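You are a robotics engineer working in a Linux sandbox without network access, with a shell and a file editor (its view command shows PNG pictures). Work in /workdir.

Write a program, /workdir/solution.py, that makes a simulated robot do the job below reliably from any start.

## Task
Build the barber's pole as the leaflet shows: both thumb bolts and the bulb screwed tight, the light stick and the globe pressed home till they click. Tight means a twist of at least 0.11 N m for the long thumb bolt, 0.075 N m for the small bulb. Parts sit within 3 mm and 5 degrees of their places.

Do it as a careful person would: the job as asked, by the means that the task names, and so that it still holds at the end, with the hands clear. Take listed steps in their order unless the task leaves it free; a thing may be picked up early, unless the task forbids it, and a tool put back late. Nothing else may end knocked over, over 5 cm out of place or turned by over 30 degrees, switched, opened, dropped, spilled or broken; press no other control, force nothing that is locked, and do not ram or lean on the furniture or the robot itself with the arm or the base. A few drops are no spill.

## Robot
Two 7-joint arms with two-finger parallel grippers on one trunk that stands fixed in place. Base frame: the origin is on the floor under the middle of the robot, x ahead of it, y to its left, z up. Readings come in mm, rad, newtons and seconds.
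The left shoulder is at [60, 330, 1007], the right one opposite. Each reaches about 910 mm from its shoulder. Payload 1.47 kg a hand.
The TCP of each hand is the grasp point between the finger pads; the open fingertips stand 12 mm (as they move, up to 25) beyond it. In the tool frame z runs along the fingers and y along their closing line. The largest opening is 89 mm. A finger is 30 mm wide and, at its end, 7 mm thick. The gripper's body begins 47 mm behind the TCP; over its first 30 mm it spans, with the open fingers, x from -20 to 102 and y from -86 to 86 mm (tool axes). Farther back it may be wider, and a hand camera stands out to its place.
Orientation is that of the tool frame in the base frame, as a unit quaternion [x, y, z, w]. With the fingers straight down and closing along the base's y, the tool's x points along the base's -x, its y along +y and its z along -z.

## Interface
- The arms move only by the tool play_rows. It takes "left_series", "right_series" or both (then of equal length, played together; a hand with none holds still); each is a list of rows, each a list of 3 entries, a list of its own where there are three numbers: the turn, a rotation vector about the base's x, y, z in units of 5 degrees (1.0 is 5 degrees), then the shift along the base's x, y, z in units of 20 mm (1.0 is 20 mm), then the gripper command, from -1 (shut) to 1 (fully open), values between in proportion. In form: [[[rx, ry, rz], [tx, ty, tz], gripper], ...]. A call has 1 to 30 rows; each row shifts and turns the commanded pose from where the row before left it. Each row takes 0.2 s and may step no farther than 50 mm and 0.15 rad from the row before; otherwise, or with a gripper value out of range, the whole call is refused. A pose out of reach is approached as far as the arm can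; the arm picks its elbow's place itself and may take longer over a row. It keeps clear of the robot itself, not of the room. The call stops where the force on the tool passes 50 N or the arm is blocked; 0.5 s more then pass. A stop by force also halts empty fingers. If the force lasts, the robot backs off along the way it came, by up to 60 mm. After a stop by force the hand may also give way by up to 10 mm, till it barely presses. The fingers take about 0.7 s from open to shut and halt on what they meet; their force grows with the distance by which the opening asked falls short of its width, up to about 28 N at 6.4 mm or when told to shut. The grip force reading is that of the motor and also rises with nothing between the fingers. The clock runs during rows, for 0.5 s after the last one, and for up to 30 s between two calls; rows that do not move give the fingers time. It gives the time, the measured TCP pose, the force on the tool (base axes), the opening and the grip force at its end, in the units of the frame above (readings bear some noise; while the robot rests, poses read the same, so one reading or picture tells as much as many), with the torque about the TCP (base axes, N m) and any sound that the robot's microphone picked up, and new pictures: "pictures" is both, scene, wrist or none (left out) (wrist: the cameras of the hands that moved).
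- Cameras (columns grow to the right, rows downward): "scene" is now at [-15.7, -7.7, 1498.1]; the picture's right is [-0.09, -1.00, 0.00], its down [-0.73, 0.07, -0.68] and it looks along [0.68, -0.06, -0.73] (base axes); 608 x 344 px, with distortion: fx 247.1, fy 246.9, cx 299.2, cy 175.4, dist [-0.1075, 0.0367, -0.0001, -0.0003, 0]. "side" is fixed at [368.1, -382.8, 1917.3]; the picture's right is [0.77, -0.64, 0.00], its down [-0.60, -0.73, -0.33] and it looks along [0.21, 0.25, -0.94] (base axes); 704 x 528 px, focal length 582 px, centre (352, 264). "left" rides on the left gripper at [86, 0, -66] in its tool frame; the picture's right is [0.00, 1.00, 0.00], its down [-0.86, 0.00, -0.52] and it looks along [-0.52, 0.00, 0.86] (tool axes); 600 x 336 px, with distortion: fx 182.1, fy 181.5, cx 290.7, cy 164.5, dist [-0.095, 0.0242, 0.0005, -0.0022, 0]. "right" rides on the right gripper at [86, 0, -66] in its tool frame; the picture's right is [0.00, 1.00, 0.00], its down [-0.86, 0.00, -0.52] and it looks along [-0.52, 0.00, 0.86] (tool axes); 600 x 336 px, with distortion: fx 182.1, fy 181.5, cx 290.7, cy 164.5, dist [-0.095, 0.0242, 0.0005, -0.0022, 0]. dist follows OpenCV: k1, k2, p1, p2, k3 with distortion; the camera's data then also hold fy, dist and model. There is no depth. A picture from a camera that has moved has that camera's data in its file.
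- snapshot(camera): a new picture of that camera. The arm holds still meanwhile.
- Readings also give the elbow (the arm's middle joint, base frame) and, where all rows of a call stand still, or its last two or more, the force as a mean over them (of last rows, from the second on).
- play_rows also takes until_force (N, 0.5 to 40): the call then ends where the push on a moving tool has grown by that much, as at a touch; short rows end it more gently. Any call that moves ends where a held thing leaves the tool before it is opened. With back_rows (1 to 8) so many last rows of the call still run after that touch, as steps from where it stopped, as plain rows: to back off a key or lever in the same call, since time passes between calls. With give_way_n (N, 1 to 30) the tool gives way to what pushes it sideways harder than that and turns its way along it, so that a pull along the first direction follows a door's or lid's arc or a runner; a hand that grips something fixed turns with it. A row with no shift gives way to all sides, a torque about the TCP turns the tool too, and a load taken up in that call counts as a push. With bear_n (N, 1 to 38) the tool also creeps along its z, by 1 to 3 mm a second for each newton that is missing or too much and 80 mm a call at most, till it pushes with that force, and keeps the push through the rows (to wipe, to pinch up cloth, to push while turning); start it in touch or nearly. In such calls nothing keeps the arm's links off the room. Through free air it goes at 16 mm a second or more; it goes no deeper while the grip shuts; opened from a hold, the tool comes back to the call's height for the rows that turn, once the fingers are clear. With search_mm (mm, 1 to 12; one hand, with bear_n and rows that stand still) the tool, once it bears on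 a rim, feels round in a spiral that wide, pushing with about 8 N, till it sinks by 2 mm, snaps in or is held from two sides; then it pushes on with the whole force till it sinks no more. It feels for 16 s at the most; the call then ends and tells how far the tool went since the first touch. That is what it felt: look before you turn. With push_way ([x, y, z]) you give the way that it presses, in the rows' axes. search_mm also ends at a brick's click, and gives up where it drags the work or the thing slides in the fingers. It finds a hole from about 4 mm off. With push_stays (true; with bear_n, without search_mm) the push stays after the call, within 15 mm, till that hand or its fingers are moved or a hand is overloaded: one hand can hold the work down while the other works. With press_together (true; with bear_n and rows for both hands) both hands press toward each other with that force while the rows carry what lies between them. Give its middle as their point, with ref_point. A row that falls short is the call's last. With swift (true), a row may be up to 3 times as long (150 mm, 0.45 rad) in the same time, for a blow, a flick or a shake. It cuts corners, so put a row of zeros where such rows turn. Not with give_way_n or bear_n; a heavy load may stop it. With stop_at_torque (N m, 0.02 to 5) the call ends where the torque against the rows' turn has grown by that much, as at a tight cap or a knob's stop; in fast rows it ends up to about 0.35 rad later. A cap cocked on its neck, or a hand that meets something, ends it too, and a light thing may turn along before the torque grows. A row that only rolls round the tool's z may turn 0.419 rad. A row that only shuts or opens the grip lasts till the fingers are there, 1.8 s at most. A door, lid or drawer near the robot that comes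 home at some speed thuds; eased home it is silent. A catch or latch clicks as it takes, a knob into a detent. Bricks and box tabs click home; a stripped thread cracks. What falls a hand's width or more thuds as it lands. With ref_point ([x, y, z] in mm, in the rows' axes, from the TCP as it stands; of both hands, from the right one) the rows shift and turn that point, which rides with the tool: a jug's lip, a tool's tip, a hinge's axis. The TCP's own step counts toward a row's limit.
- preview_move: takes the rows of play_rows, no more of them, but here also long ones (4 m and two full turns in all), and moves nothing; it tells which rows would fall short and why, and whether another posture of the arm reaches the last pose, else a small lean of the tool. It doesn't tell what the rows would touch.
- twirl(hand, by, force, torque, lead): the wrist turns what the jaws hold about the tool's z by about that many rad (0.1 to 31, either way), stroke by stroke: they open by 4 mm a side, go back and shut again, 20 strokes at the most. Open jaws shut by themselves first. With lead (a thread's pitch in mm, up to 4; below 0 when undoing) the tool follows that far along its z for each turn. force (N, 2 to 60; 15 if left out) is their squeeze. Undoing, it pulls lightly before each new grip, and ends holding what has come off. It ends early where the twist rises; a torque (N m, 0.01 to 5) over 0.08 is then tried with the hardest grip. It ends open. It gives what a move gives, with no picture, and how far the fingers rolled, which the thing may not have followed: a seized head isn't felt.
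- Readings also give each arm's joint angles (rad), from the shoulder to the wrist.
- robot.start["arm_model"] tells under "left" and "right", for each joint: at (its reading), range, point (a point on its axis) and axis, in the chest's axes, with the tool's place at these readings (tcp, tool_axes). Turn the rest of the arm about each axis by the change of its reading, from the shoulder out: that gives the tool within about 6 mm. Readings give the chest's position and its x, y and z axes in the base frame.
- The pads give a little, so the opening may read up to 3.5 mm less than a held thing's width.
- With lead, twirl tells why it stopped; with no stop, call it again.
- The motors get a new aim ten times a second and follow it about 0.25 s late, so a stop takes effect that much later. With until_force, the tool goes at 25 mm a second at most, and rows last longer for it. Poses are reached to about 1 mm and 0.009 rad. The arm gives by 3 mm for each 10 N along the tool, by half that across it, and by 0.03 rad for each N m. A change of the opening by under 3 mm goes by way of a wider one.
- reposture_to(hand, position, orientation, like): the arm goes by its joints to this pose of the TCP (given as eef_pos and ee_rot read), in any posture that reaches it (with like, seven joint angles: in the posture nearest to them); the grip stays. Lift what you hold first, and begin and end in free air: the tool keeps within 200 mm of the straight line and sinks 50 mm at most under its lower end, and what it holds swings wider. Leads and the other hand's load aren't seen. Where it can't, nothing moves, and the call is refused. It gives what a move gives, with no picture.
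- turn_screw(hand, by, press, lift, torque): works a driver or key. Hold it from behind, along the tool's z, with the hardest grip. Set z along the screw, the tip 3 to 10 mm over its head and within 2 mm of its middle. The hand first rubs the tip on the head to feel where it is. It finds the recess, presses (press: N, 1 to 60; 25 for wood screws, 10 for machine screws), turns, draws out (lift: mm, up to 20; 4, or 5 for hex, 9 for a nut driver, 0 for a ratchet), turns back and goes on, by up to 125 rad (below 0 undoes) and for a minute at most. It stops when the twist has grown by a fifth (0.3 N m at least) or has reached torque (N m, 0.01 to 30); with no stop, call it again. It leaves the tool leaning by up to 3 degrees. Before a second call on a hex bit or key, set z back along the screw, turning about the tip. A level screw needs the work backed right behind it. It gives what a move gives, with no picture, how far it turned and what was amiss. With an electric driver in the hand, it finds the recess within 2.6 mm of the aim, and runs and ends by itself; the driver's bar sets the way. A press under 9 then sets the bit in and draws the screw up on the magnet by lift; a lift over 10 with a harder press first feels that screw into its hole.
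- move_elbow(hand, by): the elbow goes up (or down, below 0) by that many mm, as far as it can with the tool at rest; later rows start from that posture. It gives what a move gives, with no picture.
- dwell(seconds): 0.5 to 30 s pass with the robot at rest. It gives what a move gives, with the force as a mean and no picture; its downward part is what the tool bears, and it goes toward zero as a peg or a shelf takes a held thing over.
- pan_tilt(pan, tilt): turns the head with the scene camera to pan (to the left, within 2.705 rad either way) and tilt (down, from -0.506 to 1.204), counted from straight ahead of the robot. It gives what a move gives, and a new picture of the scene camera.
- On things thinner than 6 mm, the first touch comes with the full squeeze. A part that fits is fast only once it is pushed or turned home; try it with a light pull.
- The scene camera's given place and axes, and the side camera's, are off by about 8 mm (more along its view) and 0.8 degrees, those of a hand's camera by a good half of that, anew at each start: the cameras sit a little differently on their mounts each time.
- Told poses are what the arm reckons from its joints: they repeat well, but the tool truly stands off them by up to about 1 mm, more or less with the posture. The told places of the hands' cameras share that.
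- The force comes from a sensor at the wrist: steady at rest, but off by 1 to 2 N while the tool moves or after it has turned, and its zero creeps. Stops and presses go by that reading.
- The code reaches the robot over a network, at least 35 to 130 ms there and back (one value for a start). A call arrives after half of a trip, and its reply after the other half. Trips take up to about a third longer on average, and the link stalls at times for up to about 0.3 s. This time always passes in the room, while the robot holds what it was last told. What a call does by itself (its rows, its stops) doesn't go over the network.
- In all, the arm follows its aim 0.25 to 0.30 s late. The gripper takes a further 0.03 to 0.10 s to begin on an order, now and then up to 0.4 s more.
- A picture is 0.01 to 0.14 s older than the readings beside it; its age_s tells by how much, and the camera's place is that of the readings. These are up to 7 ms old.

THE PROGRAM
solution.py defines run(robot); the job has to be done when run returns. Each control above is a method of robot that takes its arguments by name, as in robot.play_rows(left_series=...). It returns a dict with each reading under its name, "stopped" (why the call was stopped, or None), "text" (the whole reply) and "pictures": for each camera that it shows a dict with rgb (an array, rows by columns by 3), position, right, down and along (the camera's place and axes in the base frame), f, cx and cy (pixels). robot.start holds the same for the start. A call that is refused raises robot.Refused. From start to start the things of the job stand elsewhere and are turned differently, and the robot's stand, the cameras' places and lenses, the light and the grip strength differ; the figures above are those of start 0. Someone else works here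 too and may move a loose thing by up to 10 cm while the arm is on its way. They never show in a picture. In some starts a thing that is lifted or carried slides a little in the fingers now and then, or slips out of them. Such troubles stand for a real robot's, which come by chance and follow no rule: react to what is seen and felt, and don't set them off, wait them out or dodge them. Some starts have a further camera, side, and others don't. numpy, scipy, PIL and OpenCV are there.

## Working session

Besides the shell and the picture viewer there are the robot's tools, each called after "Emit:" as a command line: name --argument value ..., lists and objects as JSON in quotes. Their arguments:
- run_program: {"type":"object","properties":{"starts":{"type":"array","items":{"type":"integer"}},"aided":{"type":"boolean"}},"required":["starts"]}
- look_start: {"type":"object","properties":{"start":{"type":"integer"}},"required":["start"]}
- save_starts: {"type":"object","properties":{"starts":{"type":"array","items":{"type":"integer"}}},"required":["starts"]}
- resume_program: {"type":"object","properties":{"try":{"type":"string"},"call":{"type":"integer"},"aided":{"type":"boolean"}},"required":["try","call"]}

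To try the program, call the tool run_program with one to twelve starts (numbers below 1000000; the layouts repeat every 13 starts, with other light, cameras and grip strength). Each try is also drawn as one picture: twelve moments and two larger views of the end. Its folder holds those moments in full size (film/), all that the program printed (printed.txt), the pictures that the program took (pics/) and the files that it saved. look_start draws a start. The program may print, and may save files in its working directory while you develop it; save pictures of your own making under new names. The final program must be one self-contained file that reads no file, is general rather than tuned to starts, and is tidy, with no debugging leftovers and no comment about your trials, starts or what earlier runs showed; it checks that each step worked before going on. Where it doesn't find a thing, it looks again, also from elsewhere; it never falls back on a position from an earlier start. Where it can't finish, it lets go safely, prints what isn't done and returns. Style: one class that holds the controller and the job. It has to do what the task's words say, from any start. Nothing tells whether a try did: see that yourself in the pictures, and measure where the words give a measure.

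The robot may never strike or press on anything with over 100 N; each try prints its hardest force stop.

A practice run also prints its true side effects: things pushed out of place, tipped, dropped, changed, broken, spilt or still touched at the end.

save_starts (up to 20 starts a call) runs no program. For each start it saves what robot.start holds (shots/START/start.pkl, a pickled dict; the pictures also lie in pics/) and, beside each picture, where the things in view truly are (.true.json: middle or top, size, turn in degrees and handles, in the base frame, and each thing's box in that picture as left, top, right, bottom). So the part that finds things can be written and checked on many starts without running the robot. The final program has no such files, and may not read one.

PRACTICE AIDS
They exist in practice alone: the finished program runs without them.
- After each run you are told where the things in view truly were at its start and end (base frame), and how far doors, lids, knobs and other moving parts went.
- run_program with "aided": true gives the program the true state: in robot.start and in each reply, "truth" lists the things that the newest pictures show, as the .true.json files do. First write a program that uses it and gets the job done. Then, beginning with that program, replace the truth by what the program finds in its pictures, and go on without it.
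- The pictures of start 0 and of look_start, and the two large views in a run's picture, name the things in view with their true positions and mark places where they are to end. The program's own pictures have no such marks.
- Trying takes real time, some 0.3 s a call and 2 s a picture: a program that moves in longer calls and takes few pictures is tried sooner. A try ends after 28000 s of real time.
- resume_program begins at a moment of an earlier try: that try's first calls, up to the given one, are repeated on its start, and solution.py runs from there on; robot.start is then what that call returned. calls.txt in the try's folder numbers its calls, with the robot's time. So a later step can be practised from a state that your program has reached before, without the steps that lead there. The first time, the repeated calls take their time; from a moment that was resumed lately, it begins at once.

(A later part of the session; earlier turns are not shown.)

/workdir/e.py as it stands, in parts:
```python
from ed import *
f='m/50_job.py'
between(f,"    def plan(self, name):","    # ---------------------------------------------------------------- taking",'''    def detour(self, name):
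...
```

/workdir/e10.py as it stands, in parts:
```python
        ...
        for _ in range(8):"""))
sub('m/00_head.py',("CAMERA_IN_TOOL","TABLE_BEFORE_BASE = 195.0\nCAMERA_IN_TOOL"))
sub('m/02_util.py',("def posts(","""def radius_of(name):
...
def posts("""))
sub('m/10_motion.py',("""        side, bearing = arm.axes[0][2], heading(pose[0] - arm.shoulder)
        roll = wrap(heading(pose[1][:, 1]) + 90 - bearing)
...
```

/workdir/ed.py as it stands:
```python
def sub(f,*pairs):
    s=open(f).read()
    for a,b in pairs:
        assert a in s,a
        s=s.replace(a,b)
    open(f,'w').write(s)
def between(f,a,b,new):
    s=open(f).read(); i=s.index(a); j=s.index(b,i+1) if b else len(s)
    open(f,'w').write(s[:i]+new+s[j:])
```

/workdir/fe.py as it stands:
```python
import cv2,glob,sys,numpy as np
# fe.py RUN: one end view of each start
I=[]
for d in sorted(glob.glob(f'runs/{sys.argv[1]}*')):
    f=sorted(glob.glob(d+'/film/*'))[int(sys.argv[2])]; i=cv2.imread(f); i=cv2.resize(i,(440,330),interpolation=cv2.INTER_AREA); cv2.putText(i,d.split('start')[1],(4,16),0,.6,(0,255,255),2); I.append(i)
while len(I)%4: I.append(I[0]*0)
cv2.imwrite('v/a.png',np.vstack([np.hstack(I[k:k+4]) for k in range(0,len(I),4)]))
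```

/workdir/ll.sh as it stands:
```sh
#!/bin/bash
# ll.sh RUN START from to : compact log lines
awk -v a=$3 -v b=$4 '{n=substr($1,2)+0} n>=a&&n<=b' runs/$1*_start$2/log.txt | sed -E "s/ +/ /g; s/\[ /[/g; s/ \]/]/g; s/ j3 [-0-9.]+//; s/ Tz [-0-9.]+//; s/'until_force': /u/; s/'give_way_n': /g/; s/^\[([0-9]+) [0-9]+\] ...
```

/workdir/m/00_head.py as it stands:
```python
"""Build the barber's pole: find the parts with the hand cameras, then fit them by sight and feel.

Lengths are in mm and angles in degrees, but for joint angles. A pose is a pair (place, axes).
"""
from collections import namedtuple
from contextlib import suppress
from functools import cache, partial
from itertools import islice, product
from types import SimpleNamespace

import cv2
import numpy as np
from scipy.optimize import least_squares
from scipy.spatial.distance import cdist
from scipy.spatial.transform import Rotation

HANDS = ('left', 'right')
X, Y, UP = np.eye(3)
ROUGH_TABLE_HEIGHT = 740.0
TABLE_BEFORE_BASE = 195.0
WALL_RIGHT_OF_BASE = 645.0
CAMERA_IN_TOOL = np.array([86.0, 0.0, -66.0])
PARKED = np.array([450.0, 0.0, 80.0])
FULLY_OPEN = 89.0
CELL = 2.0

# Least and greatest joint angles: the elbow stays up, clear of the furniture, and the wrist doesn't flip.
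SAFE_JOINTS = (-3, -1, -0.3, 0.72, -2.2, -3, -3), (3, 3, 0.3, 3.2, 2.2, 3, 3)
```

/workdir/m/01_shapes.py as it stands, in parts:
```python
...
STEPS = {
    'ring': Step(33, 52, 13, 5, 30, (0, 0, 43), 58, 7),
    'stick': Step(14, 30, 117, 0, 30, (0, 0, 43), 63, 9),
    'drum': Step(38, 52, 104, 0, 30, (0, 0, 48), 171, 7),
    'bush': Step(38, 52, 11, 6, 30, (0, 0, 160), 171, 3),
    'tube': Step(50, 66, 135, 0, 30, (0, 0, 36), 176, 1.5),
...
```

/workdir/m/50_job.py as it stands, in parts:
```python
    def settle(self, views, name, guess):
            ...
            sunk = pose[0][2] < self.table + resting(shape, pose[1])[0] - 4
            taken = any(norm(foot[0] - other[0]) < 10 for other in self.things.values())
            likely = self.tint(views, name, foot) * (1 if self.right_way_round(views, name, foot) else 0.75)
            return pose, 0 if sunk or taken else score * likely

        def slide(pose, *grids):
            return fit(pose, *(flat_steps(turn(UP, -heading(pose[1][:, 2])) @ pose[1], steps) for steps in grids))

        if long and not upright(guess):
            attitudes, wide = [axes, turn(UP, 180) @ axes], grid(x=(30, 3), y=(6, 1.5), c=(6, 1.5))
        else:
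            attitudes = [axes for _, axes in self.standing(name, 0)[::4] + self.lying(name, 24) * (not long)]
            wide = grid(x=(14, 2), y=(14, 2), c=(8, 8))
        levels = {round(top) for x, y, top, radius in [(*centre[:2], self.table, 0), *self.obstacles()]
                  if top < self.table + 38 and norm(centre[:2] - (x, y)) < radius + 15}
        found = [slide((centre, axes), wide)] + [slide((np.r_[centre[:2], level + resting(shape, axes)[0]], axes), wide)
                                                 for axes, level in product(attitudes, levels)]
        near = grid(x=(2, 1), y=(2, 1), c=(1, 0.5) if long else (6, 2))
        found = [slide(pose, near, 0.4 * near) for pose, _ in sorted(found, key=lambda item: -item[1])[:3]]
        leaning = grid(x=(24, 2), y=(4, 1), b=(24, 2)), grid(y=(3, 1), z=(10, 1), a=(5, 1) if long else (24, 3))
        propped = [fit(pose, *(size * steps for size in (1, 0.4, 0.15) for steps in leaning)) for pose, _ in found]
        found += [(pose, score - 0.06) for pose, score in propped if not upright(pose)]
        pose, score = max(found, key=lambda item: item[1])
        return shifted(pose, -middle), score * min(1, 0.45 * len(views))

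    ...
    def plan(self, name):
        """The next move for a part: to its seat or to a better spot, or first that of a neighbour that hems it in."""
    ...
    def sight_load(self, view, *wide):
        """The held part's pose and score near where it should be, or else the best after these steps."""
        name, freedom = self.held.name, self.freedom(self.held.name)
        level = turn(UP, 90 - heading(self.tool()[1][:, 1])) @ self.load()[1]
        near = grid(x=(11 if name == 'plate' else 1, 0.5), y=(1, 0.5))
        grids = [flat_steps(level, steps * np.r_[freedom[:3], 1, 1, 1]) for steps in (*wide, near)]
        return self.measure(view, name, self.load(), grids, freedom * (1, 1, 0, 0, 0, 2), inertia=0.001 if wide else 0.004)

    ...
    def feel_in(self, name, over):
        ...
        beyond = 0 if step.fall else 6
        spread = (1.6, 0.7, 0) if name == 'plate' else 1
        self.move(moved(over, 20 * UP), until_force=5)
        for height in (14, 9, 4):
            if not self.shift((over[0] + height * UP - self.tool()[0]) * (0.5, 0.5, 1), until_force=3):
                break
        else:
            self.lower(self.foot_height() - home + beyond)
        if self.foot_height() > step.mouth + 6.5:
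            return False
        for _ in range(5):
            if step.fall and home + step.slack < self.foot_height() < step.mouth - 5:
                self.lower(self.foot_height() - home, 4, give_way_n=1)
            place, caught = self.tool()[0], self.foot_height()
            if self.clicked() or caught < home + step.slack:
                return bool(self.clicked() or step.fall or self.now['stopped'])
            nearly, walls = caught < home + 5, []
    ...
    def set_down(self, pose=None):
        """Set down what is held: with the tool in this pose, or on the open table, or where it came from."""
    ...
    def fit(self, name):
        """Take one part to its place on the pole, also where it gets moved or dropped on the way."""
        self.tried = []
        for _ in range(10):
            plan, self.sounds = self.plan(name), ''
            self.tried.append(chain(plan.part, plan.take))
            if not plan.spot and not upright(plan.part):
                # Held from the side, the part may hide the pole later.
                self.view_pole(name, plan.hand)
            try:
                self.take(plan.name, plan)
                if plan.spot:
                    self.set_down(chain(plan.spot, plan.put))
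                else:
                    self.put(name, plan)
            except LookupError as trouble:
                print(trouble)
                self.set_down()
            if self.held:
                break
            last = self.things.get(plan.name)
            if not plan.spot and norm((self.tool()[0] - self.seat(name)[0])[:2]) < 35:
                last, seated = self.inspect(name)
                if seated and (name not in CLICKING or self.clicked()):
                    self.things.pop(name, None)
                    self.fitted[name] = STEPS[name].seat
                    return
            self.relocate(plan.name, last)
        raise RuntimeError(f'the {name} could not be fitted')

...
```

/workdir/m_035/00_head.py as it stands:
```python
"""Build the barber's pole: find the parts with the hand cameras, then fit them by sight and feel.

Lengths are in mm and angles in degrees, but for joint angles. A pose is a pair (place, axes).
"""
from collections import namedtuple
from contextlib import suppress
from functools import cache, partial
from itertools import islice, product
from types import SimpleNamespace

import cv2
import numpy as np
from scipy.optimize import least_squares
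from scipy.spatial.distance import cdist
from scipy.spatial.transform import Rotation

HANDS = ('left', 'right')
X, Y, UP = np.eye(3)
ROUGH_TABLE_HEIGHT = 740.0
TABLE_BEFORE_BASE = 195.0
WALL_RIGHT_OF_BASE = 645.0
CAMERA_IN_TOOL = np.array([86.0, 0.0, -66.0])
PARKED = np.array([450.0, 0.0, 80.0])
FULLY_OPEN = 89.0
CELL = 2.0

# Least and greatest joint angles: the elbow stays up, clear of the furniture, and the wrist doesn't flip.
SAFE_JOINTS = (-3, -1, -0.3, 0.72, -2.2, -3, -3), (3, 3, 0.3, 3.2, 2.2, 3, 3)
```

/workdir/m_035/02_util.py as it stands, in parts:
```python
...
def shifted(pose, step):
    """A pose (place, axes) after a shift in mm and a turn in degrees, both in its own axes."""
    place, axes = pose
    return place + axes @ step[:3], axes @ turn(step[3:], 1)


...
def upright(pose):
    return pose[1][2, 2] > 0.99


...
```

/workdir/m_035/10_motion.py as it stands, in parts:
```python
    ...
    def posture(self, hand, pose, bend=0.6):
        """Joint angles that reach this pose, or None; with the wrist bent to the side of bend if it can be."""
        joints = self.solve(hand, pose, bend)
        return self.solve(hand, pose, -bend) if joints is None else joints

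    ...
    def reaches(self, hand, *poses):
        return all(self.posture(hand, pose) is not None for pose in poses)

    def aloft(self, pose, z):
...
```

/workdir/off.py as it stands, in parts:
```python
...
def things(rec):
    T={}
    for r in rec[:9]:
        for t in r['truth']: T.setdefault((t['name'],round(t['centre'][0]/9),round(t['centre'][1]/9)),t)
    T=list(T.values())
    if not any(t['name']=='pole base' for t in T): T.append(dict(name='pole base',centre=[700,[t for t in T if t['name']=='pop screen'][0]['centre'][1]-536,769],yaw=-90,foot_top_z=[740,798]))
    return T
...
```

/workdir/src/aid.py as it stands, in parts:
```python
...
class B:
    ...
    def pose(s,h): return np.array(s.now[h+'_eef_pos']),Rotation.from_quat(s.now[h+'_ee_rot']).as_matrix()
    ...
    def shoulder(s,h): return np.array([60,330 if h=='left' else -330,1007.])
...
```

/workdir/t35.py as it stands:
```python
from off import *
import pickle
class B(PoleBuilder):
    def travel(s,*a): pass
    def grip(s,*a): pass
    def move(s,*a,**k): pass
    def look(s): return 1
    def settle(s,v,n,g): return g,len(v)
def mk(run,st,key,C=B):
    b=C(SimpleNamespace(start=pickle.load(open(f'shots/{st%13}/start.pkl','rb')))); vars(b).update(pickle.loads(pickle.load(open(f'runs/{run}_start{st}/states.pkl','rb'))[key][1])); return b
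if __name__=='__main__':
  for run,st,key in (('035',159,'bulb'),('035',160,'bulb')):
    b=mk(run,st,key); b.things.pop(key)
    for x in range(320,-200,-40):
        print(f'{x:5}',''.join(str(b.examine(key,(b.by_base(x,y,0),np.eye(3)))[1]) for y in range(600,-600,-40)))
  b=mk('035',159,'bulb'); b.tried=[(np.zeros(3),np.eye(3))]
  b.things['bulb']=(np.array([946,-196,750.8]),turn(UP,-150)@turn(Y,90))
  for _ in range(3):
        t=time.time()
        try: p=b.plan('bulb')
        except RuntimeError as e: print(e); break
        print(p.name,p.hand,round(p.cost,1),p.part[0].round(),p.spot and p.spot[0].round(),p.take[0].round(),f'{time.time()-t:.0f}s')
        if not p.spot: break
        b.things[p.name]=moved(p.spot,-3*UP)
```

View /workdir/v/a.png

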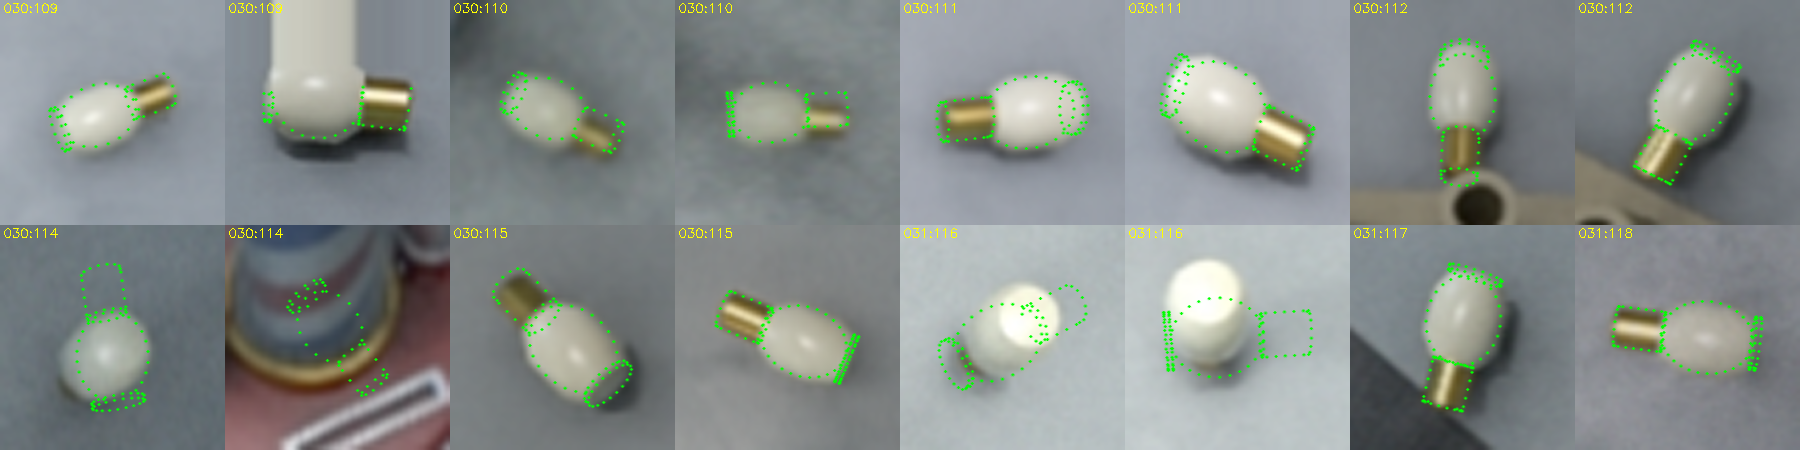

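```bash
cd /workdir && python - <<'E'
from ed import *
sub('m/50_job.py',("11 if name == 'plate' else 1","11 if name == 'plate' and upright(self.held.stand) else 1"),
("""        if long and not upright(guess):
""","""        def merit(found):
            # A lying bulb matches the plain outline of a standing one nearly as well as its own.
            return found[1] * (0.7 if name == 'bulb' and upright(found[0]) else 1)

        if long and not upright(guess):
"""),
("for pose, _ in sorted(found, key=lambda item: -item[1])[:3]]","for pose, _ in sorted(found, key=merit)[-3:]]"),
("        pose, score = max(found, key=lambda item: item[1])\n        return shifted(pose, -middle)","        pose, score = max(found, key=merit)\n        return shifted(pose, -middle)"))
E
grep -v '^\[[0-9]* [0-9]*\]    \.' runs/037_start172/log.txt | sed -n '/DROP stick/,$p' | grep -vE 'scan|pole|mouth' | sed -E 's/ +/ /g' | cut -c1-140 | tail -22; echo; grep -v '^\[[0-9]* [0-9]*\]    \.' runs/037_start171/log.txt | sed -n '/PLAN globe/,/RESULT/p' | grep -vE 'scan|pole|sight|mid' | sed -E 's/ +/ /g' | cut -c1-140 | head -22
```

```text
[272 488] examine stick 0.48 [ 629.6 -307.9 746.9] tilt [-57.2 -2.8] yaw -177.2 C[571.0, -312.0, 747.0] y-88 t90
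[272 488] mid [ 565.7 -311. 746.9] az -177 tilt 90.0
[272 488] PLAN stick right lean 60 take 3 put 30 0.5s None cant 0 w14
[281 516] sight stick 0.47 [ 627.7 -306.2 746.9] tilt [-57.2 -3.1] yaw -176.7 C[571.0, -312.0, 747.0] y-88 t90
[284 519] sight stick 0.43 [ 627. -306.3 746.9] tilt [-57.2 -3. ] yaw -176.7 C[571.0, -312.0, 747.0] y-88 t90
[286 521] hold stick 0.00 [ 628. -305.3 746.9] tilt [-57.2 -3.2] yaw -176.9 C[571.0, -312.0, 747.0] y-90 t90
[291 535] hold stick 0.39 [653.3 -16. 823. ] tilt [-0.3 -0.2] yaw 30.2 T[ 0.7 3. -7. ] y233 t3
[300 546] MOVED light stick [701. 14. 867.] [794. 32. 770.] tilt 110 tcp [682.4 0.7 942.2]
[305 551] seat stick dz 7.1 0.12 [699.4 10.5 790. ] tilt [-0.2 0.3] yaw 0.5 C[794.0, 32.0, 769.0] y164 t111
[322 574] examine stick 0.23 [699.2 12.9 790. ] tilt [-0.2 0.3] yaw 8.9 C[794.0, 32.0, 769.0] y164 t111
[322 574] mid [699. 13.2 854. ] az 128 tilt 0.3
[364 651] examine stick 0.40 [857.3 57.3 746.9] tilt [-50.3 -27.4] yaw -151.4 C[794.0, 32.0, 769.0] y164 t111
[364 651] mid [801.1 26.6 746.9] az -151 tilt 90.0
[364 651] PLAN stick right lean 60 take 29 put -0 5.0s [597.3 359.3 749.9] cant -0 w14
[370 680] sight stick 0.19 [852. 58.9 746.9] tilt [-49.7 -28.5] yaw -149.8 C[794.0, 32.0, 769.0] y164 t111
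[373 684] sight stick 0.23 [852.5 58.3 746.9] tilt [-49.8 -28.3] yaw -149.8 C[794.0, 30.0, 769.0] y165 t111
[374 685] MOVED light stick [794. 30. 769.] [796. 27. 769.] tilt 111 tcp [793.6 26.3 769.6]
[375 685] hold stick 0.00 [852.7 60.3 746.9] tilt [-49.6 -28.6] yaw -150.2 C[796.0, 27.0, 769.0] y162 t111
[378 690] REFUSED reposture_to it found no way there; nothing moved
[382 695] REFUSED reposture_to it found no way there; nothing moved
[385 698] RESULT stick RuntimeError('the stick could not be fitted') 3
[394 725] shelf (186, 209)

[781 1413] PLAN globe right lean 40 take 40 put 40 0.6s None cant 0 w56
[792 1435] hold globe 0.00 [644.5 -68.5 739. ] tilt [-0. 0.] yaw -0.4 C[647.0, -71.0, 770.0] y122 t123
[799 1457] sag globe -0.30 [593.9 159.1 739.2] tilt [-0.4 0.3] yaw 15.8 C[597.0, 158.0, 770.0] y139 t124
[804 1468] hold globe 0.12 [ 651.4 -30.4 1008.6] tilt [-0.2 0.1] yaw 0.2 C[655.0, -33.0, 1039.0] y123 t124
[804 1468] mouth base 0.00 [698.9 8.4 739.5] tilt [0. 0.] yaw -0.3 T[1.1 1.6 0.5] y0 t0
[860 1523] walls globe -0.03 [700.6 9.1 986.4] tilt [-0.2 -0.2] yaw -0.4 C[704.0, 6.0, 1017.0] y122 t124
[866 1540] sag globe -0.17 [595.3 158.7 739.3] tilt [ 0.1 -0.2] yaw 16.1 C[600.0, 157.0, 770.0] y139 t124
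[871 1550] hold globe 0.16 [ 650.1 -33. 1010.1] tilt [-0. -0.4] yaw 0.2 C[654.0, -36.0, 1040.0] y123 t124
[871 1550] mouth base 0.00 [698.7 8.3 739.5] tilt [0. 0.] yaw 0.1 T[1.3 1.7 0.5] y0 t0
[927 1605] walls globe -0.01 [700. 8.6 986.3] tilt [-0. 0.] yaw 0.3 C[704.0, 5.0, 1017.0] y123 t124
[933 1622] sag globe 0.09 [593.9 158.4 739.6] tilt [ 0.3 -0.1] yaw 15.8 C[599.0, 157.0, 770.0] y138 t124
[938 1633] hold globe 0.15 [ 650.4 -33.6 1009.4] tilt [0.2 0.2] yaw 0.3 C[654.0, -37.0, 1040.0] y123 t124
[938 1633] mouth base 0.00 [698.9 8.4 739.5] tilt [0. 0.] yaw 0.0 T[1.1 1.6 0.5] y0 t0
[994 1690] walls globe -0.03 [700.7 9.2 986.5] tilt [-0.4 0.3] yaw -0.1 C[704.0, 6.0, 1017.0] y123 t124
[1000 1708] MOVED white globe [599. 157. 770.] [601. 155. 770.] tilt 123 tcp [593.4 152.5 779.8]
[1001 1710] MOVED white globe [601. 155. 770.] [603. 153. 769.] tilt 122 tcp [593.8 152.8 824.1]
[1019 1738] examine globe 0.52 [626.4 163.6 787. ] tilt [-43.7 -20.6] yaw 25.2 C[603.0, 153.0, 769.0] y143 t122
[1019 1738] PLAN globe right lean 75 take 25 put 40 0.2s None cant 0 w56
[1035 1786] hold globe 0.00 [628.1 165.8 786.6] tilt [-43.2 -21.7] yaw 27.3 C[603.0, 152.0, 769.0] y144 t122
[1038 1791] REFUSED reposture_to it found no way there; nothing moved
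[1044 1801] hold globe 0.60 [ 650.4 -32.8 1005.4] tilt [-0.9 0.1] yaw 39.4 T[-0.4 0.8 -2.4] y-5 t6
[1044 1801] mouth base 0.00 [698.8 9.2 739.5] tilt [0. 0.] yaw 0.2 T[1.2 0.8 0.5] y0 t0
```

```bash
cd /workdir && bash ll.sh 037 172 292 300 140; bash ll.sh 037 172 376 394 140
```

```text
292 r {u5} [682 0.2 954.1] F [0.1 -0.5 -0.1] gap 12.8 27.8 foot [1.1 1.1 83] T[-0.1 2.6 -6.9] t3 
293 r {u3} [681.5 -0.2 948.7] F [-0.1 -0.2 -0.3] gap 12.8 28.0 foot [0.6 0.7 77.6] T[0.4 3 -6.5] t3 
294 r {u3} [681.7 -0.9 943.3] F [0.4 0.1 0] gap 12.8 28.4 foot [0.8 0 72.2] T[0.2 2.7 -7.1] t3 
295 r {u3} [682 -0.7 940.3] F [0.2 0.1 1.7] gap 12.8 28.2 foot [1.6 0.6 69.3] T[-0.6 2.1 -7.2] t3 
296 r {u3} [681.5 -0.5 940.3] F [0.1 -0.9 1.2] gap 12.8 28.2 foot [0.9 0.5 69.2] T[0 2.2 -7.2] t3 STOP
297 r [681.1 -0.5 941.6] F [-0.5 -0.7 -0.4] gap 12.8 28.1 foot [0.2 0.3 70.5] T[0.8 2.4 -6.4] t3 
298 r [682.6 0.7 942] F [-0.3 -0.5 -0.4] gap 12.8 27.8 foot [1.7 1.5 70.9] T[0.3 3.2 -6.8] t3 
299 r {u3} [682.9 0.5 940.3] F [-0.2 -0.1 0.6] gap 12.8 28.2 foot [2 1.4 69.2] T[-0 2.3 -7.1] t3 STOP
300 MOVED light stick [701 14 867] [794 32 770] tilt 110 tcp [682.4 0.7 942.2]
300 r [682.4 0.7 942.2] F [0.2 0.1 0] gap 0.0 19.8 HARD stopped in row 1 (right hand): the held thing left the tool; the commanded pose is n
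376 r [793.1 26.3 827.3] F [0 -0.7 -0.8] gap 13.2 27.9 foot [153.6 47.9 64.4] C[795.0, 27.0, 826.0] t111 
377 r [793.3 25.9 1040.4] F [0.1 -0.4 -0.2] gap 13.2 28.0 foot [156.3 48.8 289.4] C[796.0, 27.0, 1040.0] t101 
378 REFUSED reposture_to it found no way there; nothing moved
378  r repo [793.3 25.9 1040.4] F [0.1 -0.4 -0.2] gap 13.2 28.0 foot [156.3 48.8 289.4] C[796.0, 27.0, 1040.0] t101 
379  r repo [734.4 95 1040.8] F [0.4 -0.4 -0.6] gap 13.2 27.5 foot [94.8 123.6 289.8] C[737.0, 96.0, 1040.0] t101 
380  r repo [675.1 164.4 1040.6] F [0.6 -0.2 -0.8] gap 13.2 27.4 foot [32.3 198.4 289.5] C[677.0, 165.0, 1040.0] t101 
381  r repo [616.4 235 1041.5] F [0.2 -0.3 -0.2] gap 13.2 28.0 foot [-30.5 274.8 290.8] C[618.0, 236.0, 1041.0] t101 
382 REFUSED reposture_to it found no way there; nothing moved
382  r repo [616.4 235 1041.5] F [0.2 -0.3 -0.2] gap 13.2 28.0 foot [-30.5 274.8 290.8] C[618.0, 236.0, 1041.0] t101 
383 r [576.8 290.4 1042] F [25.5 -12.6 -1.2] gap 13.2 27.9 foot [-74.1 334.6 291.4] C[579.0, 292.0, 1042.0] t101 
384 r {u10} [573.3 290.8 1028.5] F [-0.1 -2.5 -2.1] gap 13.2 27.9 foot [-78.9 335.9 276.6] C[575.0, 292.0, 1028.0] t102 STOP
385 r [574.1 291.6 1044.5] F [1.2 -1.9 -8.1] gap 13.2 27.3 foot [-78.1 336.7 292.6] C[576.0, 293.0, 1044.0] t102 
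385 RESULT stick RuntimeError('the stick could not be fitted') 3
386 r [571 294.6 1110.8] F [0 0.4 0] gap 13.2 27.9 foot [-81 339.6 358.8] C[573.0, 296.0, 1110.0] t102 
387 r [570.5 293.9 1110.2] F [0 0.2 0] gap 13.2 27.2 foot [-80.9 339.7 370.7] C[572.0, 295.0, 1110.0] t92 
388  r repo [793.3 24.4 1042.6] F [0.2 0.2 -0.1] gap 13.2 27.7 foot [156.3 47.4 292] C[795.0, 25.0, 1042.0] t101 
389 r {u10} [792.1 27.3 839] F [0.2 0.1 0.5] gap 13.2 27.8 foot [152.7 48.9 76.5] C[794.0, 28.0, 838.0] t111 
390 r {u3} [792.1 26.9 770.1] F [-0.1 0.1 0.5] gap 13.2 27.8 foot [152.6 48.6 7.5] C[794.0, 28.0, 769.0] t111 STOP
391 r [792.1 26.9 770] F [-0.5 0 0.2] gap 18.0 0.1 
392 r [791.5 26.9 814.3] F [0.3 0.5 -0.3] gap 18.0 0.2 
393 r [791.3 27 1003.2] F [-0.8 -0.3 0.3] gap 18.0 0.0 
394  r repo [509.9 -329.4 1087.2] F [-0.1 -0.3 0.1] gap 18.0 0.0 
394 shelf (186, 209)
```

```bash
cd /workdir && python - <<'E'
from ed import *
sub('m/10_motion.py',("""        return all(self.posture(hand, pose) is not None for pose in poses)
""","""        \"\"\"Whether the arm gets to these poses without crossing over to the other hand.\"\"\"
        side = np.sign(self.arms[hand].shoulder[1])
        return all(side * pose[0][1] > -CROSSING and self.posture(hand, pose) is not None for pose in poses)
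"""))
sub('m/00_head.py',("FULLY_OPEN = 89.0\n","CROSSING = 170.0\nFULLY_OPEN = 89.0\n"))
sub('m/50_job.py',("                print(trouble)\n                self.set_down()\n","                print(trouble)\n            self.set_down()\n"),("step.mouth + 6.5","step.mouth + 5"))
E
cat > t41.py <<'E'
from t35 import *
import off
for run,st in [('035',s) for s in (156,157,158,160,161,162,163)]+[('036',s) for s in (159,164,165,168)]+[('037',166),('037',167)]:
    out=[]
    for key in STEPS:
        r=[]
        for off.CROSSING in (999,170):
            b=mk(run,st,key)
            try: p=b.plan(key); r.append(f"{p.hand[0]}{p.cost:.0f}{'*'*bool(p.spot)}")
            except RuntimeError: r.append('NONE')
        if r[0]!=r[1] or '*' in r[1]: out.append(f'{key} {b.things[key][0][:2].round()} {r}')
    print(st%13,out)
E
time python t41.py
```

```text
0 []
1 []
2 []
4 []
5 []
6 []
7 []
3 []
8 []
9 ["drum [568. 176.] ['r9', 'l9']"]
12 []
10 []
11 []
real	6m25.685s
user	6m24.738s
sys	0m0.736s
```

```bash
cd /workdir && cp -r m m_038 && cat m/*.py dev.py > solution.py && python -c "import solution"
```

```text
(no output)
```

Emit:
run_program --starts '[175,176,177,178,179,180,181,186]'

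```text
start 175: the program ran to its end; ended at 1280 s after 709 calls; force stops 0; side effects: none; picture: runs/038_start175/film.png
truly, at the start (base frame, mm): drive ring middle [774.0, 307.0, 750.0], turned 105.0 degrees; striped drum middle [701.0, 81.0, 799.0], turned 168.0 degrees; top bush middle [575.0, 63.0, 748.0], turned 32.0 degrees; clear tube middle [561.0, 271.0, 815.0], turned 28.0 degrees; brass collar middle [700.0, 178.0, 749.0], turned 108.0 degrees; hollow pillar middle [648.0, -397.0, 820.0], turned -90.0 degrees; hollow pillar middle [647.0, -449.0, 820.0], turned -90.0 degrees; pole crown middle [548.0, -129.0, 759.0], turned 169.0 degrees; name plate middle [582.0, -313.0, 766.0], turned -90.0 degrees; light stick middle [583.0, -449.0, 813.0], turned -90.0 degrees; long thumb bolt middle [648.0, -293.0, 835.0], turned -90.0 degrees; long thumb bolt middle [648.0, -345.0, 835.0], turned -90.0 degrees; small bulb middle [843.0, -141.0, 761.0], turned 27.0 degrees; white globe middle [791.0, -342.0, 772.0], turned 35.0 degrees; pole parts stand middle [615.0, -371.0, 774.0], turned -90.0 degrees; pole base middle [700.0, -90.0, 769.0], turned -90.0 degrees
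truly, at the end (base frame, mm): drive ring middle [699.0, -90.0, 793.0], turned 54.0 degrees; striped drum middle [699.0, -91.0, 847.0], turned 157.0 degrees; top bush middle [699.0, -90.0, 908.0], turned 13.0 degrees; clear tube middle [700.0, -90.0, 851.0], turned 9.0 degrees; brass collar middle [699.0, -90.0, 785.0], turned 98.0 degrees; hollow pillar middle [699.0, -135.0, 855.0], turned -51.0 degrees; hollow pillar middle [700.0, -45.0, 855.0], turned -80.0 degrees; pole crown middle [699.0, -90.0, 939.0], turned 89.0 degrees; name plate middle [655.0, -89.0, 793.0], turned -91.0 degrees; light stick middle [700.0, -90.0, 847.0], turned -60.0 degrees; long thumb bolt middle [699.0, -135.0, 865.0], turned -86.0 degrees; long thumb bolt middle [700.0, -45.0, 865.0], turned -93.0 degrees; small bulb middle [699.0, -90.0, 966.0], turned 17.0 degrees; white globe middle [699.0, -90.0, 976.0], turned 83.0 degrees; pop screen middle [660.0, 446.0, 824.0], turned -90.0 degrees; pole parts stand middle [614.0, -371.0, 774.0], turned -90.0 degrees
the collar slipped from the fingers
end {'collar': 13, 'globe': 29}

start 176: the program ran to its end; ended at 1296 s after 701 calls; force stops 0; side effects: bp globe on the floor; picture: runs/038_start176/film.png
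truly, at the start (base frame, mm): drive ring middle [712.0, 343.0, 750.0], turned -139.0 degrees; striped drum middle [550.0, 287.0, 799.0], turned 178.0 degrees; top bush middle [850.0, 250.0, 748.0], turned 152.0 degrees; clear tube middle [590.0, 110.0, 815.0], turned 81.0 degrees; brass collar middle [643.0, 264.0, 749.0], turned 6.0 degrees; hollow pillar middle [713.0, -331.0, 820.0], turned -87.0 degrees; hollow pillar middle [716.0, -383.0, 820.0], turned -87.0 degrees; pole crown middle [750.0, 111.0, 759.0], turned 21.0 degrees; name plate middle [643.0, -250.0, 766.0], turned -87.0 degrees; light stick middle [652.0, -386.0, 813.0], turned -87.0 degrees; long thumb bolt middle [708.0, -227.0, 835.0], turned -87.0 degrees; long thumb bolt middle [710.0, -279.0, 835.0], turned -87.0 degrees; small bulb middle [556.0, -191.0, 761.0], turned 93.0 degrees; white globe middle [873.0, -316.0, 772.0], turned 46.0 degrees; pole base middle [700.0, -40.0, 769.0], turned -90.0 degrees; pole parts stand middle [679.0, -306.0, 774.0], turned -87.0 degrees
truly, at the end (base frame, mm): drive ring middle [699.0, -39.0, 793.0], turned 170.0 degrees; striped drum middle [700.0, -39.0, 847.0], turned 158.0 degrees; top bush middle [700.0, -39.0, 908.0], turned 132.0 degrees; clear tube middle [700.0, -40.0, 851.0], turned 71.0 degrees; brass collar middle [700.0, -39.0, 785.0], turned -16.0 degrees; hollow pillar middle [699.0, -84.0, 855.0], turned -41.0 degrees; hollow pillar middle [700.0, 5.0, 855.0], turned -78.0 degrees; pole crown middle [700.0, -40.0, 939.0], turned 89.0 degrees; name plate middle [643.0, -249.0, 766.0], turned -88.0 degrees; light stick middle [700.0, -40.0, 847.0], turned -61.0 degrees; long thumb bolt middle [699.0, -85.0, 865.0], turned -112.0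 degrees; long thumb bolt middle [700.0, 5.0, 865.0], turned -90.0 degrees; small bulb middle [700.0, -40.0, 966.0], turned 95.0 degrees; white globe middle [122.0, -299.0, 27.0], turned -35.0 degrees; pop screen middle [660.0, 496.0, 824.0], turned -90.0 degrees; pole parts stand middle [679.0, -306.0, 774.0], turned -87.0 degrees
the globe slipped from the fingers
Stopped: the globe is not to be seen. Not done: fit the globe, fit the plate
end {}

start 177: the program ran to its end; ended at 2090 s after 1143 calls; force stops 0; side effects: none; picture: runs/038_start177/film.png
truly, at the start (base frame, mm): drive ring middle [579.0, -52.0, 750.0], turned 124.0 degrees; striped drum middle [671.0, 75.0, 799.0], turned -165.0 degrees; top bush middle [632.0, 313.0, 748.0], turned 13.0 degrees; clear tube middle [789.0, 328.0, 815.0], turned 11.0 degrees; brass collar middle [621.0, 223.0, 749.0], turned -20.0 degrees; hollow pillar middle [691.0, -316.0, 820.0], turned -90.0 degrees; hollow pillar middle [690.0, -368.0, 820.0], turned -90.0 degrees; pole crown middle [576.0, 84.0, 759.0], turned -85.0 degrees; name plate middle [625.0, -232.0, 766.0], turned -90.0 degrees; light stick middle [626.0, -368.0, 813.0], turned -90.0 degrees; long thumb bolt middle [691.0, -212.0, 835.0], turned -90.0 degrees; long thumb bolt middle [691.0, -264.0, 835.0], turned -90.0 degrees; small bulb middle [807.0, -365.0, 761.0], turned -154.0 degrees; white globe middle [548.0, -191.0, 772.0], turned 63.0 degrees; pole base middle [700.0, -90.0, 769.0], turned -90.0 degrees
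truly, at the end (base frame, mm): drive ring middle [698.0, -90.0, 793.0], turned 114.0 degrees; striped drum middle [699.0, -91.0, 847.0], turned -174.0 degrees; top bush middle [699.0, -91.0, 908.0], turned 34.0 degrees; clear tube middle [699.0, -91.0, 851.0], turned -85.0 degrees; brass collar middle [700.0, -91.0, 785.0], turned -42.0 degrees; hollow pillar middle [699.0, -135.0, 855.0], turned -65.0 degrees; hollow pillar middle [700.0, -45.0, 855.0], turned -92.0 degrees; pole crown middle [699.0, -91.0, 939.0], turned -91.0 degrees; name plate middle [654.0, -90.0, 793.0], turned -90.0 degrees; light stick middle [699.0, -91.0, 847.0], turned -71.0 degrees; long thumb bolt middle [698.0, -136.0, 865.0], turned -106.0 degrees; long thumb bolt middle [700.0, -46.0, 865.0], turned -99.0 degrees; small bulb middle [699.0, -91.0, 966.0], turned -134.0 degrees; white globe middle [699.0, -91.0, 976.0], turned 82.0 degrees; pop screen middle [660.0, 446.0, 824.0], turned -90.0 degrees; square post middle [690.0, 504.0, 819.0], turned -90.0 degrees
the drum slipped from the fingers
the drum is not where it was
the bush is not where it was
the collar slipped from the fingers
the pillar 2 slipped from the fingers
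end {'stick': 13, 'drum': 17, 'bush': 22, 'tube': 13, 'collar': 18}

start 178: the program ran to its end; ended at 1090 s after 581 calls; force stops 0; side effects: none; picture: runs/038_start178/film.png
truly, at the start (base frame, mm): drive ring middle [593.0, 316.0, 750.0], turned -179.0 degrees; striped drum middle [567.0, 177.0, 799.0], turned 166.0 degrees; top bush middle [578.0, 90.0, 748.0], turned 152.0 degrees; clear tube middle [540.0, 248.0, 815.0], turned -116.0 degrees; brass collar middle [694.0, 442.0, 749.0], turned 21.0 degrees; hollow pillar middle [737.0, -226.0, 820.0], turned -86.0 degrees; hollow pillar middle [741.0, -278.0, 820.0], turned -86.0 degrees; pole crown middle [717.0, 204.0, 759.0], turned -67.0 degrees; name plate middle [665.0, -147.0, 766.0], turned -86.0 degrees; light stick middle [677.0, -283.0, 813.0], turned -86.0 degrees; long thumb bolt middle [730.0, -123.0, 835.0], turned -86.0 degrees; long thumb bolt middle [734.0, -174.0, 835.0], turned -86.0 degrees; small bulb middle [876.0, -269.0, 761.0], turned 171.0 degrees; white globe middle [723.0, -442.0, 772.0], turned -6.0 degrees; pole parts stand middle [703.0, -203.0, 774.0], turned -86.0 degrees; pomade tin middle [132.0, -500.0, 1119.0], turned 180.0 degrees
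truly, at the end (base frame, mm): drive ring middle [699.0, 9.0, 793.0], turned -121.0 degrees; striped drum middle [699.0, 8.0, 847.0], turned -165.0 degrees; top bush middle [700.0, 9.0, 908.0], turned 140.0 degrees; clear tube middle [700.0, 9.0, 851.0], turned -137.0 degrees; brass collar middle [699.0, 9.0, 785.0], turned -30.0 degrees; hollow pillar middle [698.0, -36.0, 855.0], turned -41.0 degrees; hollow pillar middle [700.0, 54.0, 855.0], turned -91.0 degrees; pole crown middle [699.0, 9.0, 939.0], turned -91.0 degrees; name plate middle [655.0, 10.0, 793.0], turned -92.0 degrees; light stick middle [699.0, 9.0, 847.0], turned -61.0 degrees; long thumb bolt middle [698.0, -36.0, 865.0], turned -113.0 degrees; long thumb bolt middle [701.0, 54.0, 865.0], turned -91.0 degrees; small bulb middle [699.0, 9.0, 966.0], turned -159.0 degrees; white globe middle [699.0, 9.0, 976.0], turned 44.0 degrees; pop screen middle [660.0, 546.0, 824.0], turned -90.0 degrees; pole parts stand middle [703.0, -203.0, 774.0], turned -86.0 degrees
end {}

start 179: the program ran to its end; ended at 1074 s after 597 calls; force stops 0; side effects: none; picture: runs/038_start179/film.png
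truly, at the start (base frame, mm): drive ring middle [586.0, 307.0, 750.0], turned 97.0 degrees; striped drum middle [719.0, 345.0, 799.0], turned -14.0 degrees; top bush middle [817.0, -1.0, 748.0], turned 34.0 degrees; clear tube middle [590.0, 396.0, 815.0], turned 109.0 degrees; brass collar middle [588.0, 189.0, 749.0], turned 75.0 degrees; hollow pillar middle [749.0, -257.0, 820.0], turned -119.0 degrees; hollow pillar middle [724.0, -302.0, 820.0], turned -119.0 degrees; pole crown middle [726.0, 153.0, 759.0], turned 164.0 degrees; name plate middle [731.0, -152.0, 766.0], turned -119.0 degrees; light stick middle [667.0, -272.0, 813.0], turned -119.0 degrees; long thumb bolt middle [799.0, -166.0, 835.0], turned -119.0 degrees; long thumb bolt middle [774.0, -211.0, 835.0], turned -119.0 degrees; small bulb middle [607.0, -436.0, 761.0], turned 21.0 degrees; white globe middle [589.0, -332.0, 772.0], turned -179.0 degrees; pole parts stand middle [732.0, -218.0, 774.0], turned -119.0 degrees; pomade tin middle [132.0, -500.0, 1119.0], turned 180.0 degrees
truly, at the end (base frame, mm): drive ring middle [700.0, 10.0, 793.0], turned 55.0 degrees; striped drum middle [700.0, 10.0, 847.0], turned -46.0 degrees; top bush middle [700.0, 10.0, 908.0], turned 23.0 degrees; clear tube middle [701.0, 10.0, 851.0], turned 67.0 degrees; brass collar middle [701.0, 10.0, 785.0], turned 52.0 degrees; hollow pillar middle [699.0, -35.0, 855.0], turned -42.0 degrees; hollow pillar middle [701.0, 55.0, 855.0], turned -121.0 degrees; pole crown middle [700.0, 10.0, 939.0], turned 88.0 degrees; name plate middle [655.0, 11.0, 793.0], turned -91.0 degrees; light stick middle [700.0, 10.0, 847.0], turned -91.0 degrees; long thumb bolt middle [699.0, -35.0, 865.0], turned -141.0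 degrees; long thumb bolt middle [701.0, 55.0, 865.0], turned -95.0 degrees; small bulb middle [700.0, 10.0, 966.0], turned 50.0 degrees; white globe middle [700.0, 10.0, 976.0], turned -140.0 degrees; pop screen middle [660.0, 546.0, 824.0], turned -90.0 degrees; pomade tin middle [132.0, -500.0, 1119.0], turned 180.0 degrees
end {'plate': 14}

start 180: the program ran to its end; ended at 1089 s after 593 calls; force stops 0; side effects: none; picture: runs/038_start180/film.png
truly, at the start (base frame, mm): drive ring middle [707.0, 243.0, 750.0], turned -150.0 degrees; striped drum middle [786.0, 238.0, 799.0], turned 126.0 degrees; top bush middle [625.0, 321.0, 748.0], turned -47.0 degrees; clear tube middle [678.0, 455.0, 815.0], turned -68.0 degrees; brass collar middle [540.0, 334.0, 749.0], turned 120.0 degrees; hollow pillar middle [607.0, -293.0, 820.0], turned -111.0 degrees; hollow pillar middle [589.0, -342.0, 820.0], turned -111.0 degrees; pole crown middle [591.0, 161.0, 759.0], turned 119.0 degrees; name plate middle [575.0, -191.0, 766.0], turned -111.0 degrees; light stick middle [529.0, -319.0, 813.0], turned -111.0 degrees; long thumb bolt middle [644.0, -196.0, 835.0], turned -111.0 degrees; long thumb bolt middle [626.0, -245.0, 835.0], turned -111.0 degrees; small bulb middle [853.0, -228.0, 761.0], turned -49.0 degrees; white globe middle [549.0, -60.0, 772.0], turned -154.0 degrees
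truly, at the end (base frame, mm): drive ring middle [700.0, 10.0, 793.0], turned -160.0 degrees; striped drum middle [700.0, 10.0, 847.0], turned 105.0 degrees; top bush middle [700.0, 10.0, 908.0], turned -78.0 degrees; clear tube middle [700.0, 10.0, 851.0], turned -138.0 degrees; brass collar middle [700.0, 11.0, 785.0], turned 111.0 degrees; hollow pillar middle [700.0, -36.0, 855.0], turned -42.0 degrees; hollow pillar middle [701.0, 55.0, 855.0], turned -110.0 degrees; pole crown middle [700.0, 9.0, 939.0], turned 89.0 degrees; name plate middle [655.0, 10.0, 793.0], turned -91.0 degrees; light stick middle [700.0, 9.0, 847.0], turned -80.0 degrees; long thumb bolt middle [700.0, -36.0, 865.0], turned -94.0 degrees; long thumb bolt middle [701.0, 54.0, 865.0], turned -93.0 degrees; small bulb middle [700.0, 9.0, 966.0], turned -29.0 degrees; white globe middle [700.0, 9.0, 976.0], turned -144.0 degrees; pole parts stand middle [586.0, -257.0, 774.0], turned -111.0 degrees; pop screen middle [660.0, 546.0, 824.0], turned -90.0 degrees
end {'plate': 13}

start 181: the program ran to its end; ended at 1054 s after 591 calls; force stops 0; side effects: none; picture: runs/038_start181/film.png
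truly, at the start (base frame, mm): drive ring middle [616.0, 284.0, 750.0], turned -88.0 degrees; striped drum middle [539.0, 42.0, 799.0], turned 72.0 degrees; top bush middle [634.0, 219.0, 748.0], turned -159.0 degrees; clear tube middle [821.0, 309.0, 815.0], turned -84.0 degrees; brass collar middle [572.0, 118.0, 749.0], turned -75.0 degrees; hollow pillar middle [710.0, -333.0, 820.0], turned -115.0 degrees; hollow pillar middle [688.0, -381.0, 820.0], turned -115.0 degrees; pole crown middle [727.0, 112.0, 759.0], turned 131.0 degrees; name plate middle [685.0, -229.0, 766.0], turned -115.0 degrees; light stick middle [630.0, -354.0, 813.0], turned -115.0 degrees; long thumb bolt middle [754.0, -239.0, 835.0], turned -115.0 degrees; long thumb bolt middle [732.0, -286.0, 835.0], turned -115.0 degrees; small bulb middle [580.0, -68.0, 761.0], turned 43.0 degrees; white globe middle [545.0, -233.0, 772.0], turned 153.0 degrees; pole parts stand middle [691.0, -296.0, 774.0], turned -115.0 degrees; pole base middle [700.0, -40.0, 769.0], turned -90.0 degrees
truly, at the end (base frame, mm): drive ring middle [700.0, -40.0, 793.0], turned -109.0 degrees; striped drum middle [699.0, -41.0, 847.0], turned 70.0 degrees; top bush middle [700.0, -40.0, 908.0], turned 180.0 degrees; clear tube middle [699.0, -40.0, 851.0], turned -115.0 degrees; brass collar middle [700.0, -41.0, 785.0], turned -88.0 degrees; hollow pillar middle [699.0, -85.0, 855.0], turned -52.0 degrees; hollow pillar middle [700.0, 5.0, 855.0], turned -111.0 degrees; pole crown middle [700.0, -39.0, 939.0], turned 89.0 degrees; name plate middle [655.0, -39.0, 793.0], turned -92.0 degrees; light stick middle [700.0, -40.0, 847.0], turned -90.0 degrees; long thumb bolt middle [699.0, -85.0, 865.0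], turned -120.0 degrees; long thumb bolt middle [701.0, 5.0, 865.0], turned -97.0 degrees; small bulb middle [700.0, -39.0, 966.0], turned 33.0 degrees; white globe middle [700.0, -39.0, 976.0], turned -177.0 degrees; pop screen middle [660.0, 496.0, 824.0], turned -90.0 degrees; pole parts stand middle [690.0, -295.0, 774.0], turned -116.0 degrees
end {'plate': 14}

start 186: the program ran to its end; ended at 1168 s after 651 calls; force stops 0; side effects: none; picture: runs/038_start186/film.png
truly, at the start (base frame, mm): drive ring middle [781.0, -158.0, 750.0], turned -112.0 degrees; striped drum middle [822.0, -266.0, 799.0], turned 97.0 degrees; top bush middle [732.0, -223.0, 748.0], turned 77.0 degrees; clear tube middle [636.0, -227.0, 815.0], turned -133.0 degrees; brass collar middle [728.0, -48.0, 749.0], turned -68.0 degrees; hollow pillar middle [285.0, -576.0, 820.0], turned -131.0 degrees; hollow pillar middle [251.0, -615.0, 820.0], turned -131.0 degrees; pole crown middle [727.0, -370.0, 759.0], turned -12.0 degrees; name plate middle [289.0, -469.0, 766.0], turned -131.0 degrees; light stick middle [202.0, -573.0, 813.0], turned -131.0 degrees; long thumb bolt middle [352.0, -497.0, 835.0], turned -131.0 degrees; long thumb bolt middle [318.0, -536.0, 835.0], turned -131.0 degrees; small bulb middle [402.0, -719.0, 761.0], turned -117.0 degrees; white globe middle [499.0, -309.0, 772.0], turned -90.0 degrees; pole parts stand middle [277.0, -534.0, 774.0], turned -131.0 degrees; pomade tin middle [-225.0, -412.0, 1119.0], turned 135.0 degrees
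truly, at the end (base frame, mm): drive ring middle [537.0, -452.0, 793.0], turned -111.0 degrees; striped drum middle [536.0, -453.0, 847.0], turned 77.0 degrees; top bush middle [537.0, -453.0, 908.0], turned 117.0 degrees; clear tube middle [537.0, -453.0, 851.0], turned -164.0 degrees; brass collar middle [537.0, -453.0, 785.0], turned -130.0 degrees; hollow pillar middle [505.0, -484.0, 855.0], turned -94.0 degrees; hollow pillar middle [569.0, -421.0, 855.0], turned -176.0 degrees; pole crown middle [537.0, -452.0, 939.0], turned 45.0 degrees; name plate middle [506.0, -420.0, 793.0], turned 45.0 degrees; light stick middle [537.0, -453.0, 847.0], turned -165.0 degrees; long thumb bolt middle [505.0, -484.0, 865.0], turned -149.0 degrees; long thumb bolt middle [569.0, -421.0, 865.0], turned -117.0 degrees; small bulb middle [537.0, -452.0, 966.0], turned -87.0 degrees; white globe middle [537.0, -452.0, 976.0], turned -101.0 degrees; pole base middle [537.0, -453.0, 769.0], turned -135.0 degrees
end {'plate': 14}
```

```bash
cd /workdir && n=$(grep 'PLAN globe' runs/038_start176/log.txt | head -1 | sed -E 's/^\[([0-9]+).*/\1/'); bash ll.sh 038 176 $((n+8)) $((n+16)) 150; python fe.py 038 -1; python - <<'E'
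import cv2
i=cv2.imread('/workdir/v/a.png'); cv2.imwrite('/workdir/v/a.png',cv2.resize(i,None,fx=.75,fy=.75,interpolation=cv2.INTER_AREA))
E
```

```text
530 sight globe 0.70 [873.4 -316.5 740] tilt [0 0] yaw 0.1 
531 r [869.6 -316.7 780.2] F [0 -0.1 -0.1] gap 53.6 27.1 
532 hold globe 0.00 [873.4 -316.8 740] tilt [0 0] yaw 0.1 
533 HEARD thud, thud
533 r [672.6 -162.5 935.4] F [0.2 -0.1 -0.1] gap 0.0 21.8 HARD stopped in row 30 (right hand): the held thing left the tool; the commanded pose is now
534 r [672.6 -163.6 1068.4] F [0.5 -0.3 -0.5] gap 0.0 21.7 
535  r repo [808.7 -204.2 1068.1] F [0 -0.1 -0.7] gap 0.0 21.9 
536 r [808.6 -204 1068] F [0.1 0 -0.4] gap 88.7 0.2 
537 r [809.2 -204.2 877.9] F [0.3 0.3 -0.2] gap 88.7 0.1 
```

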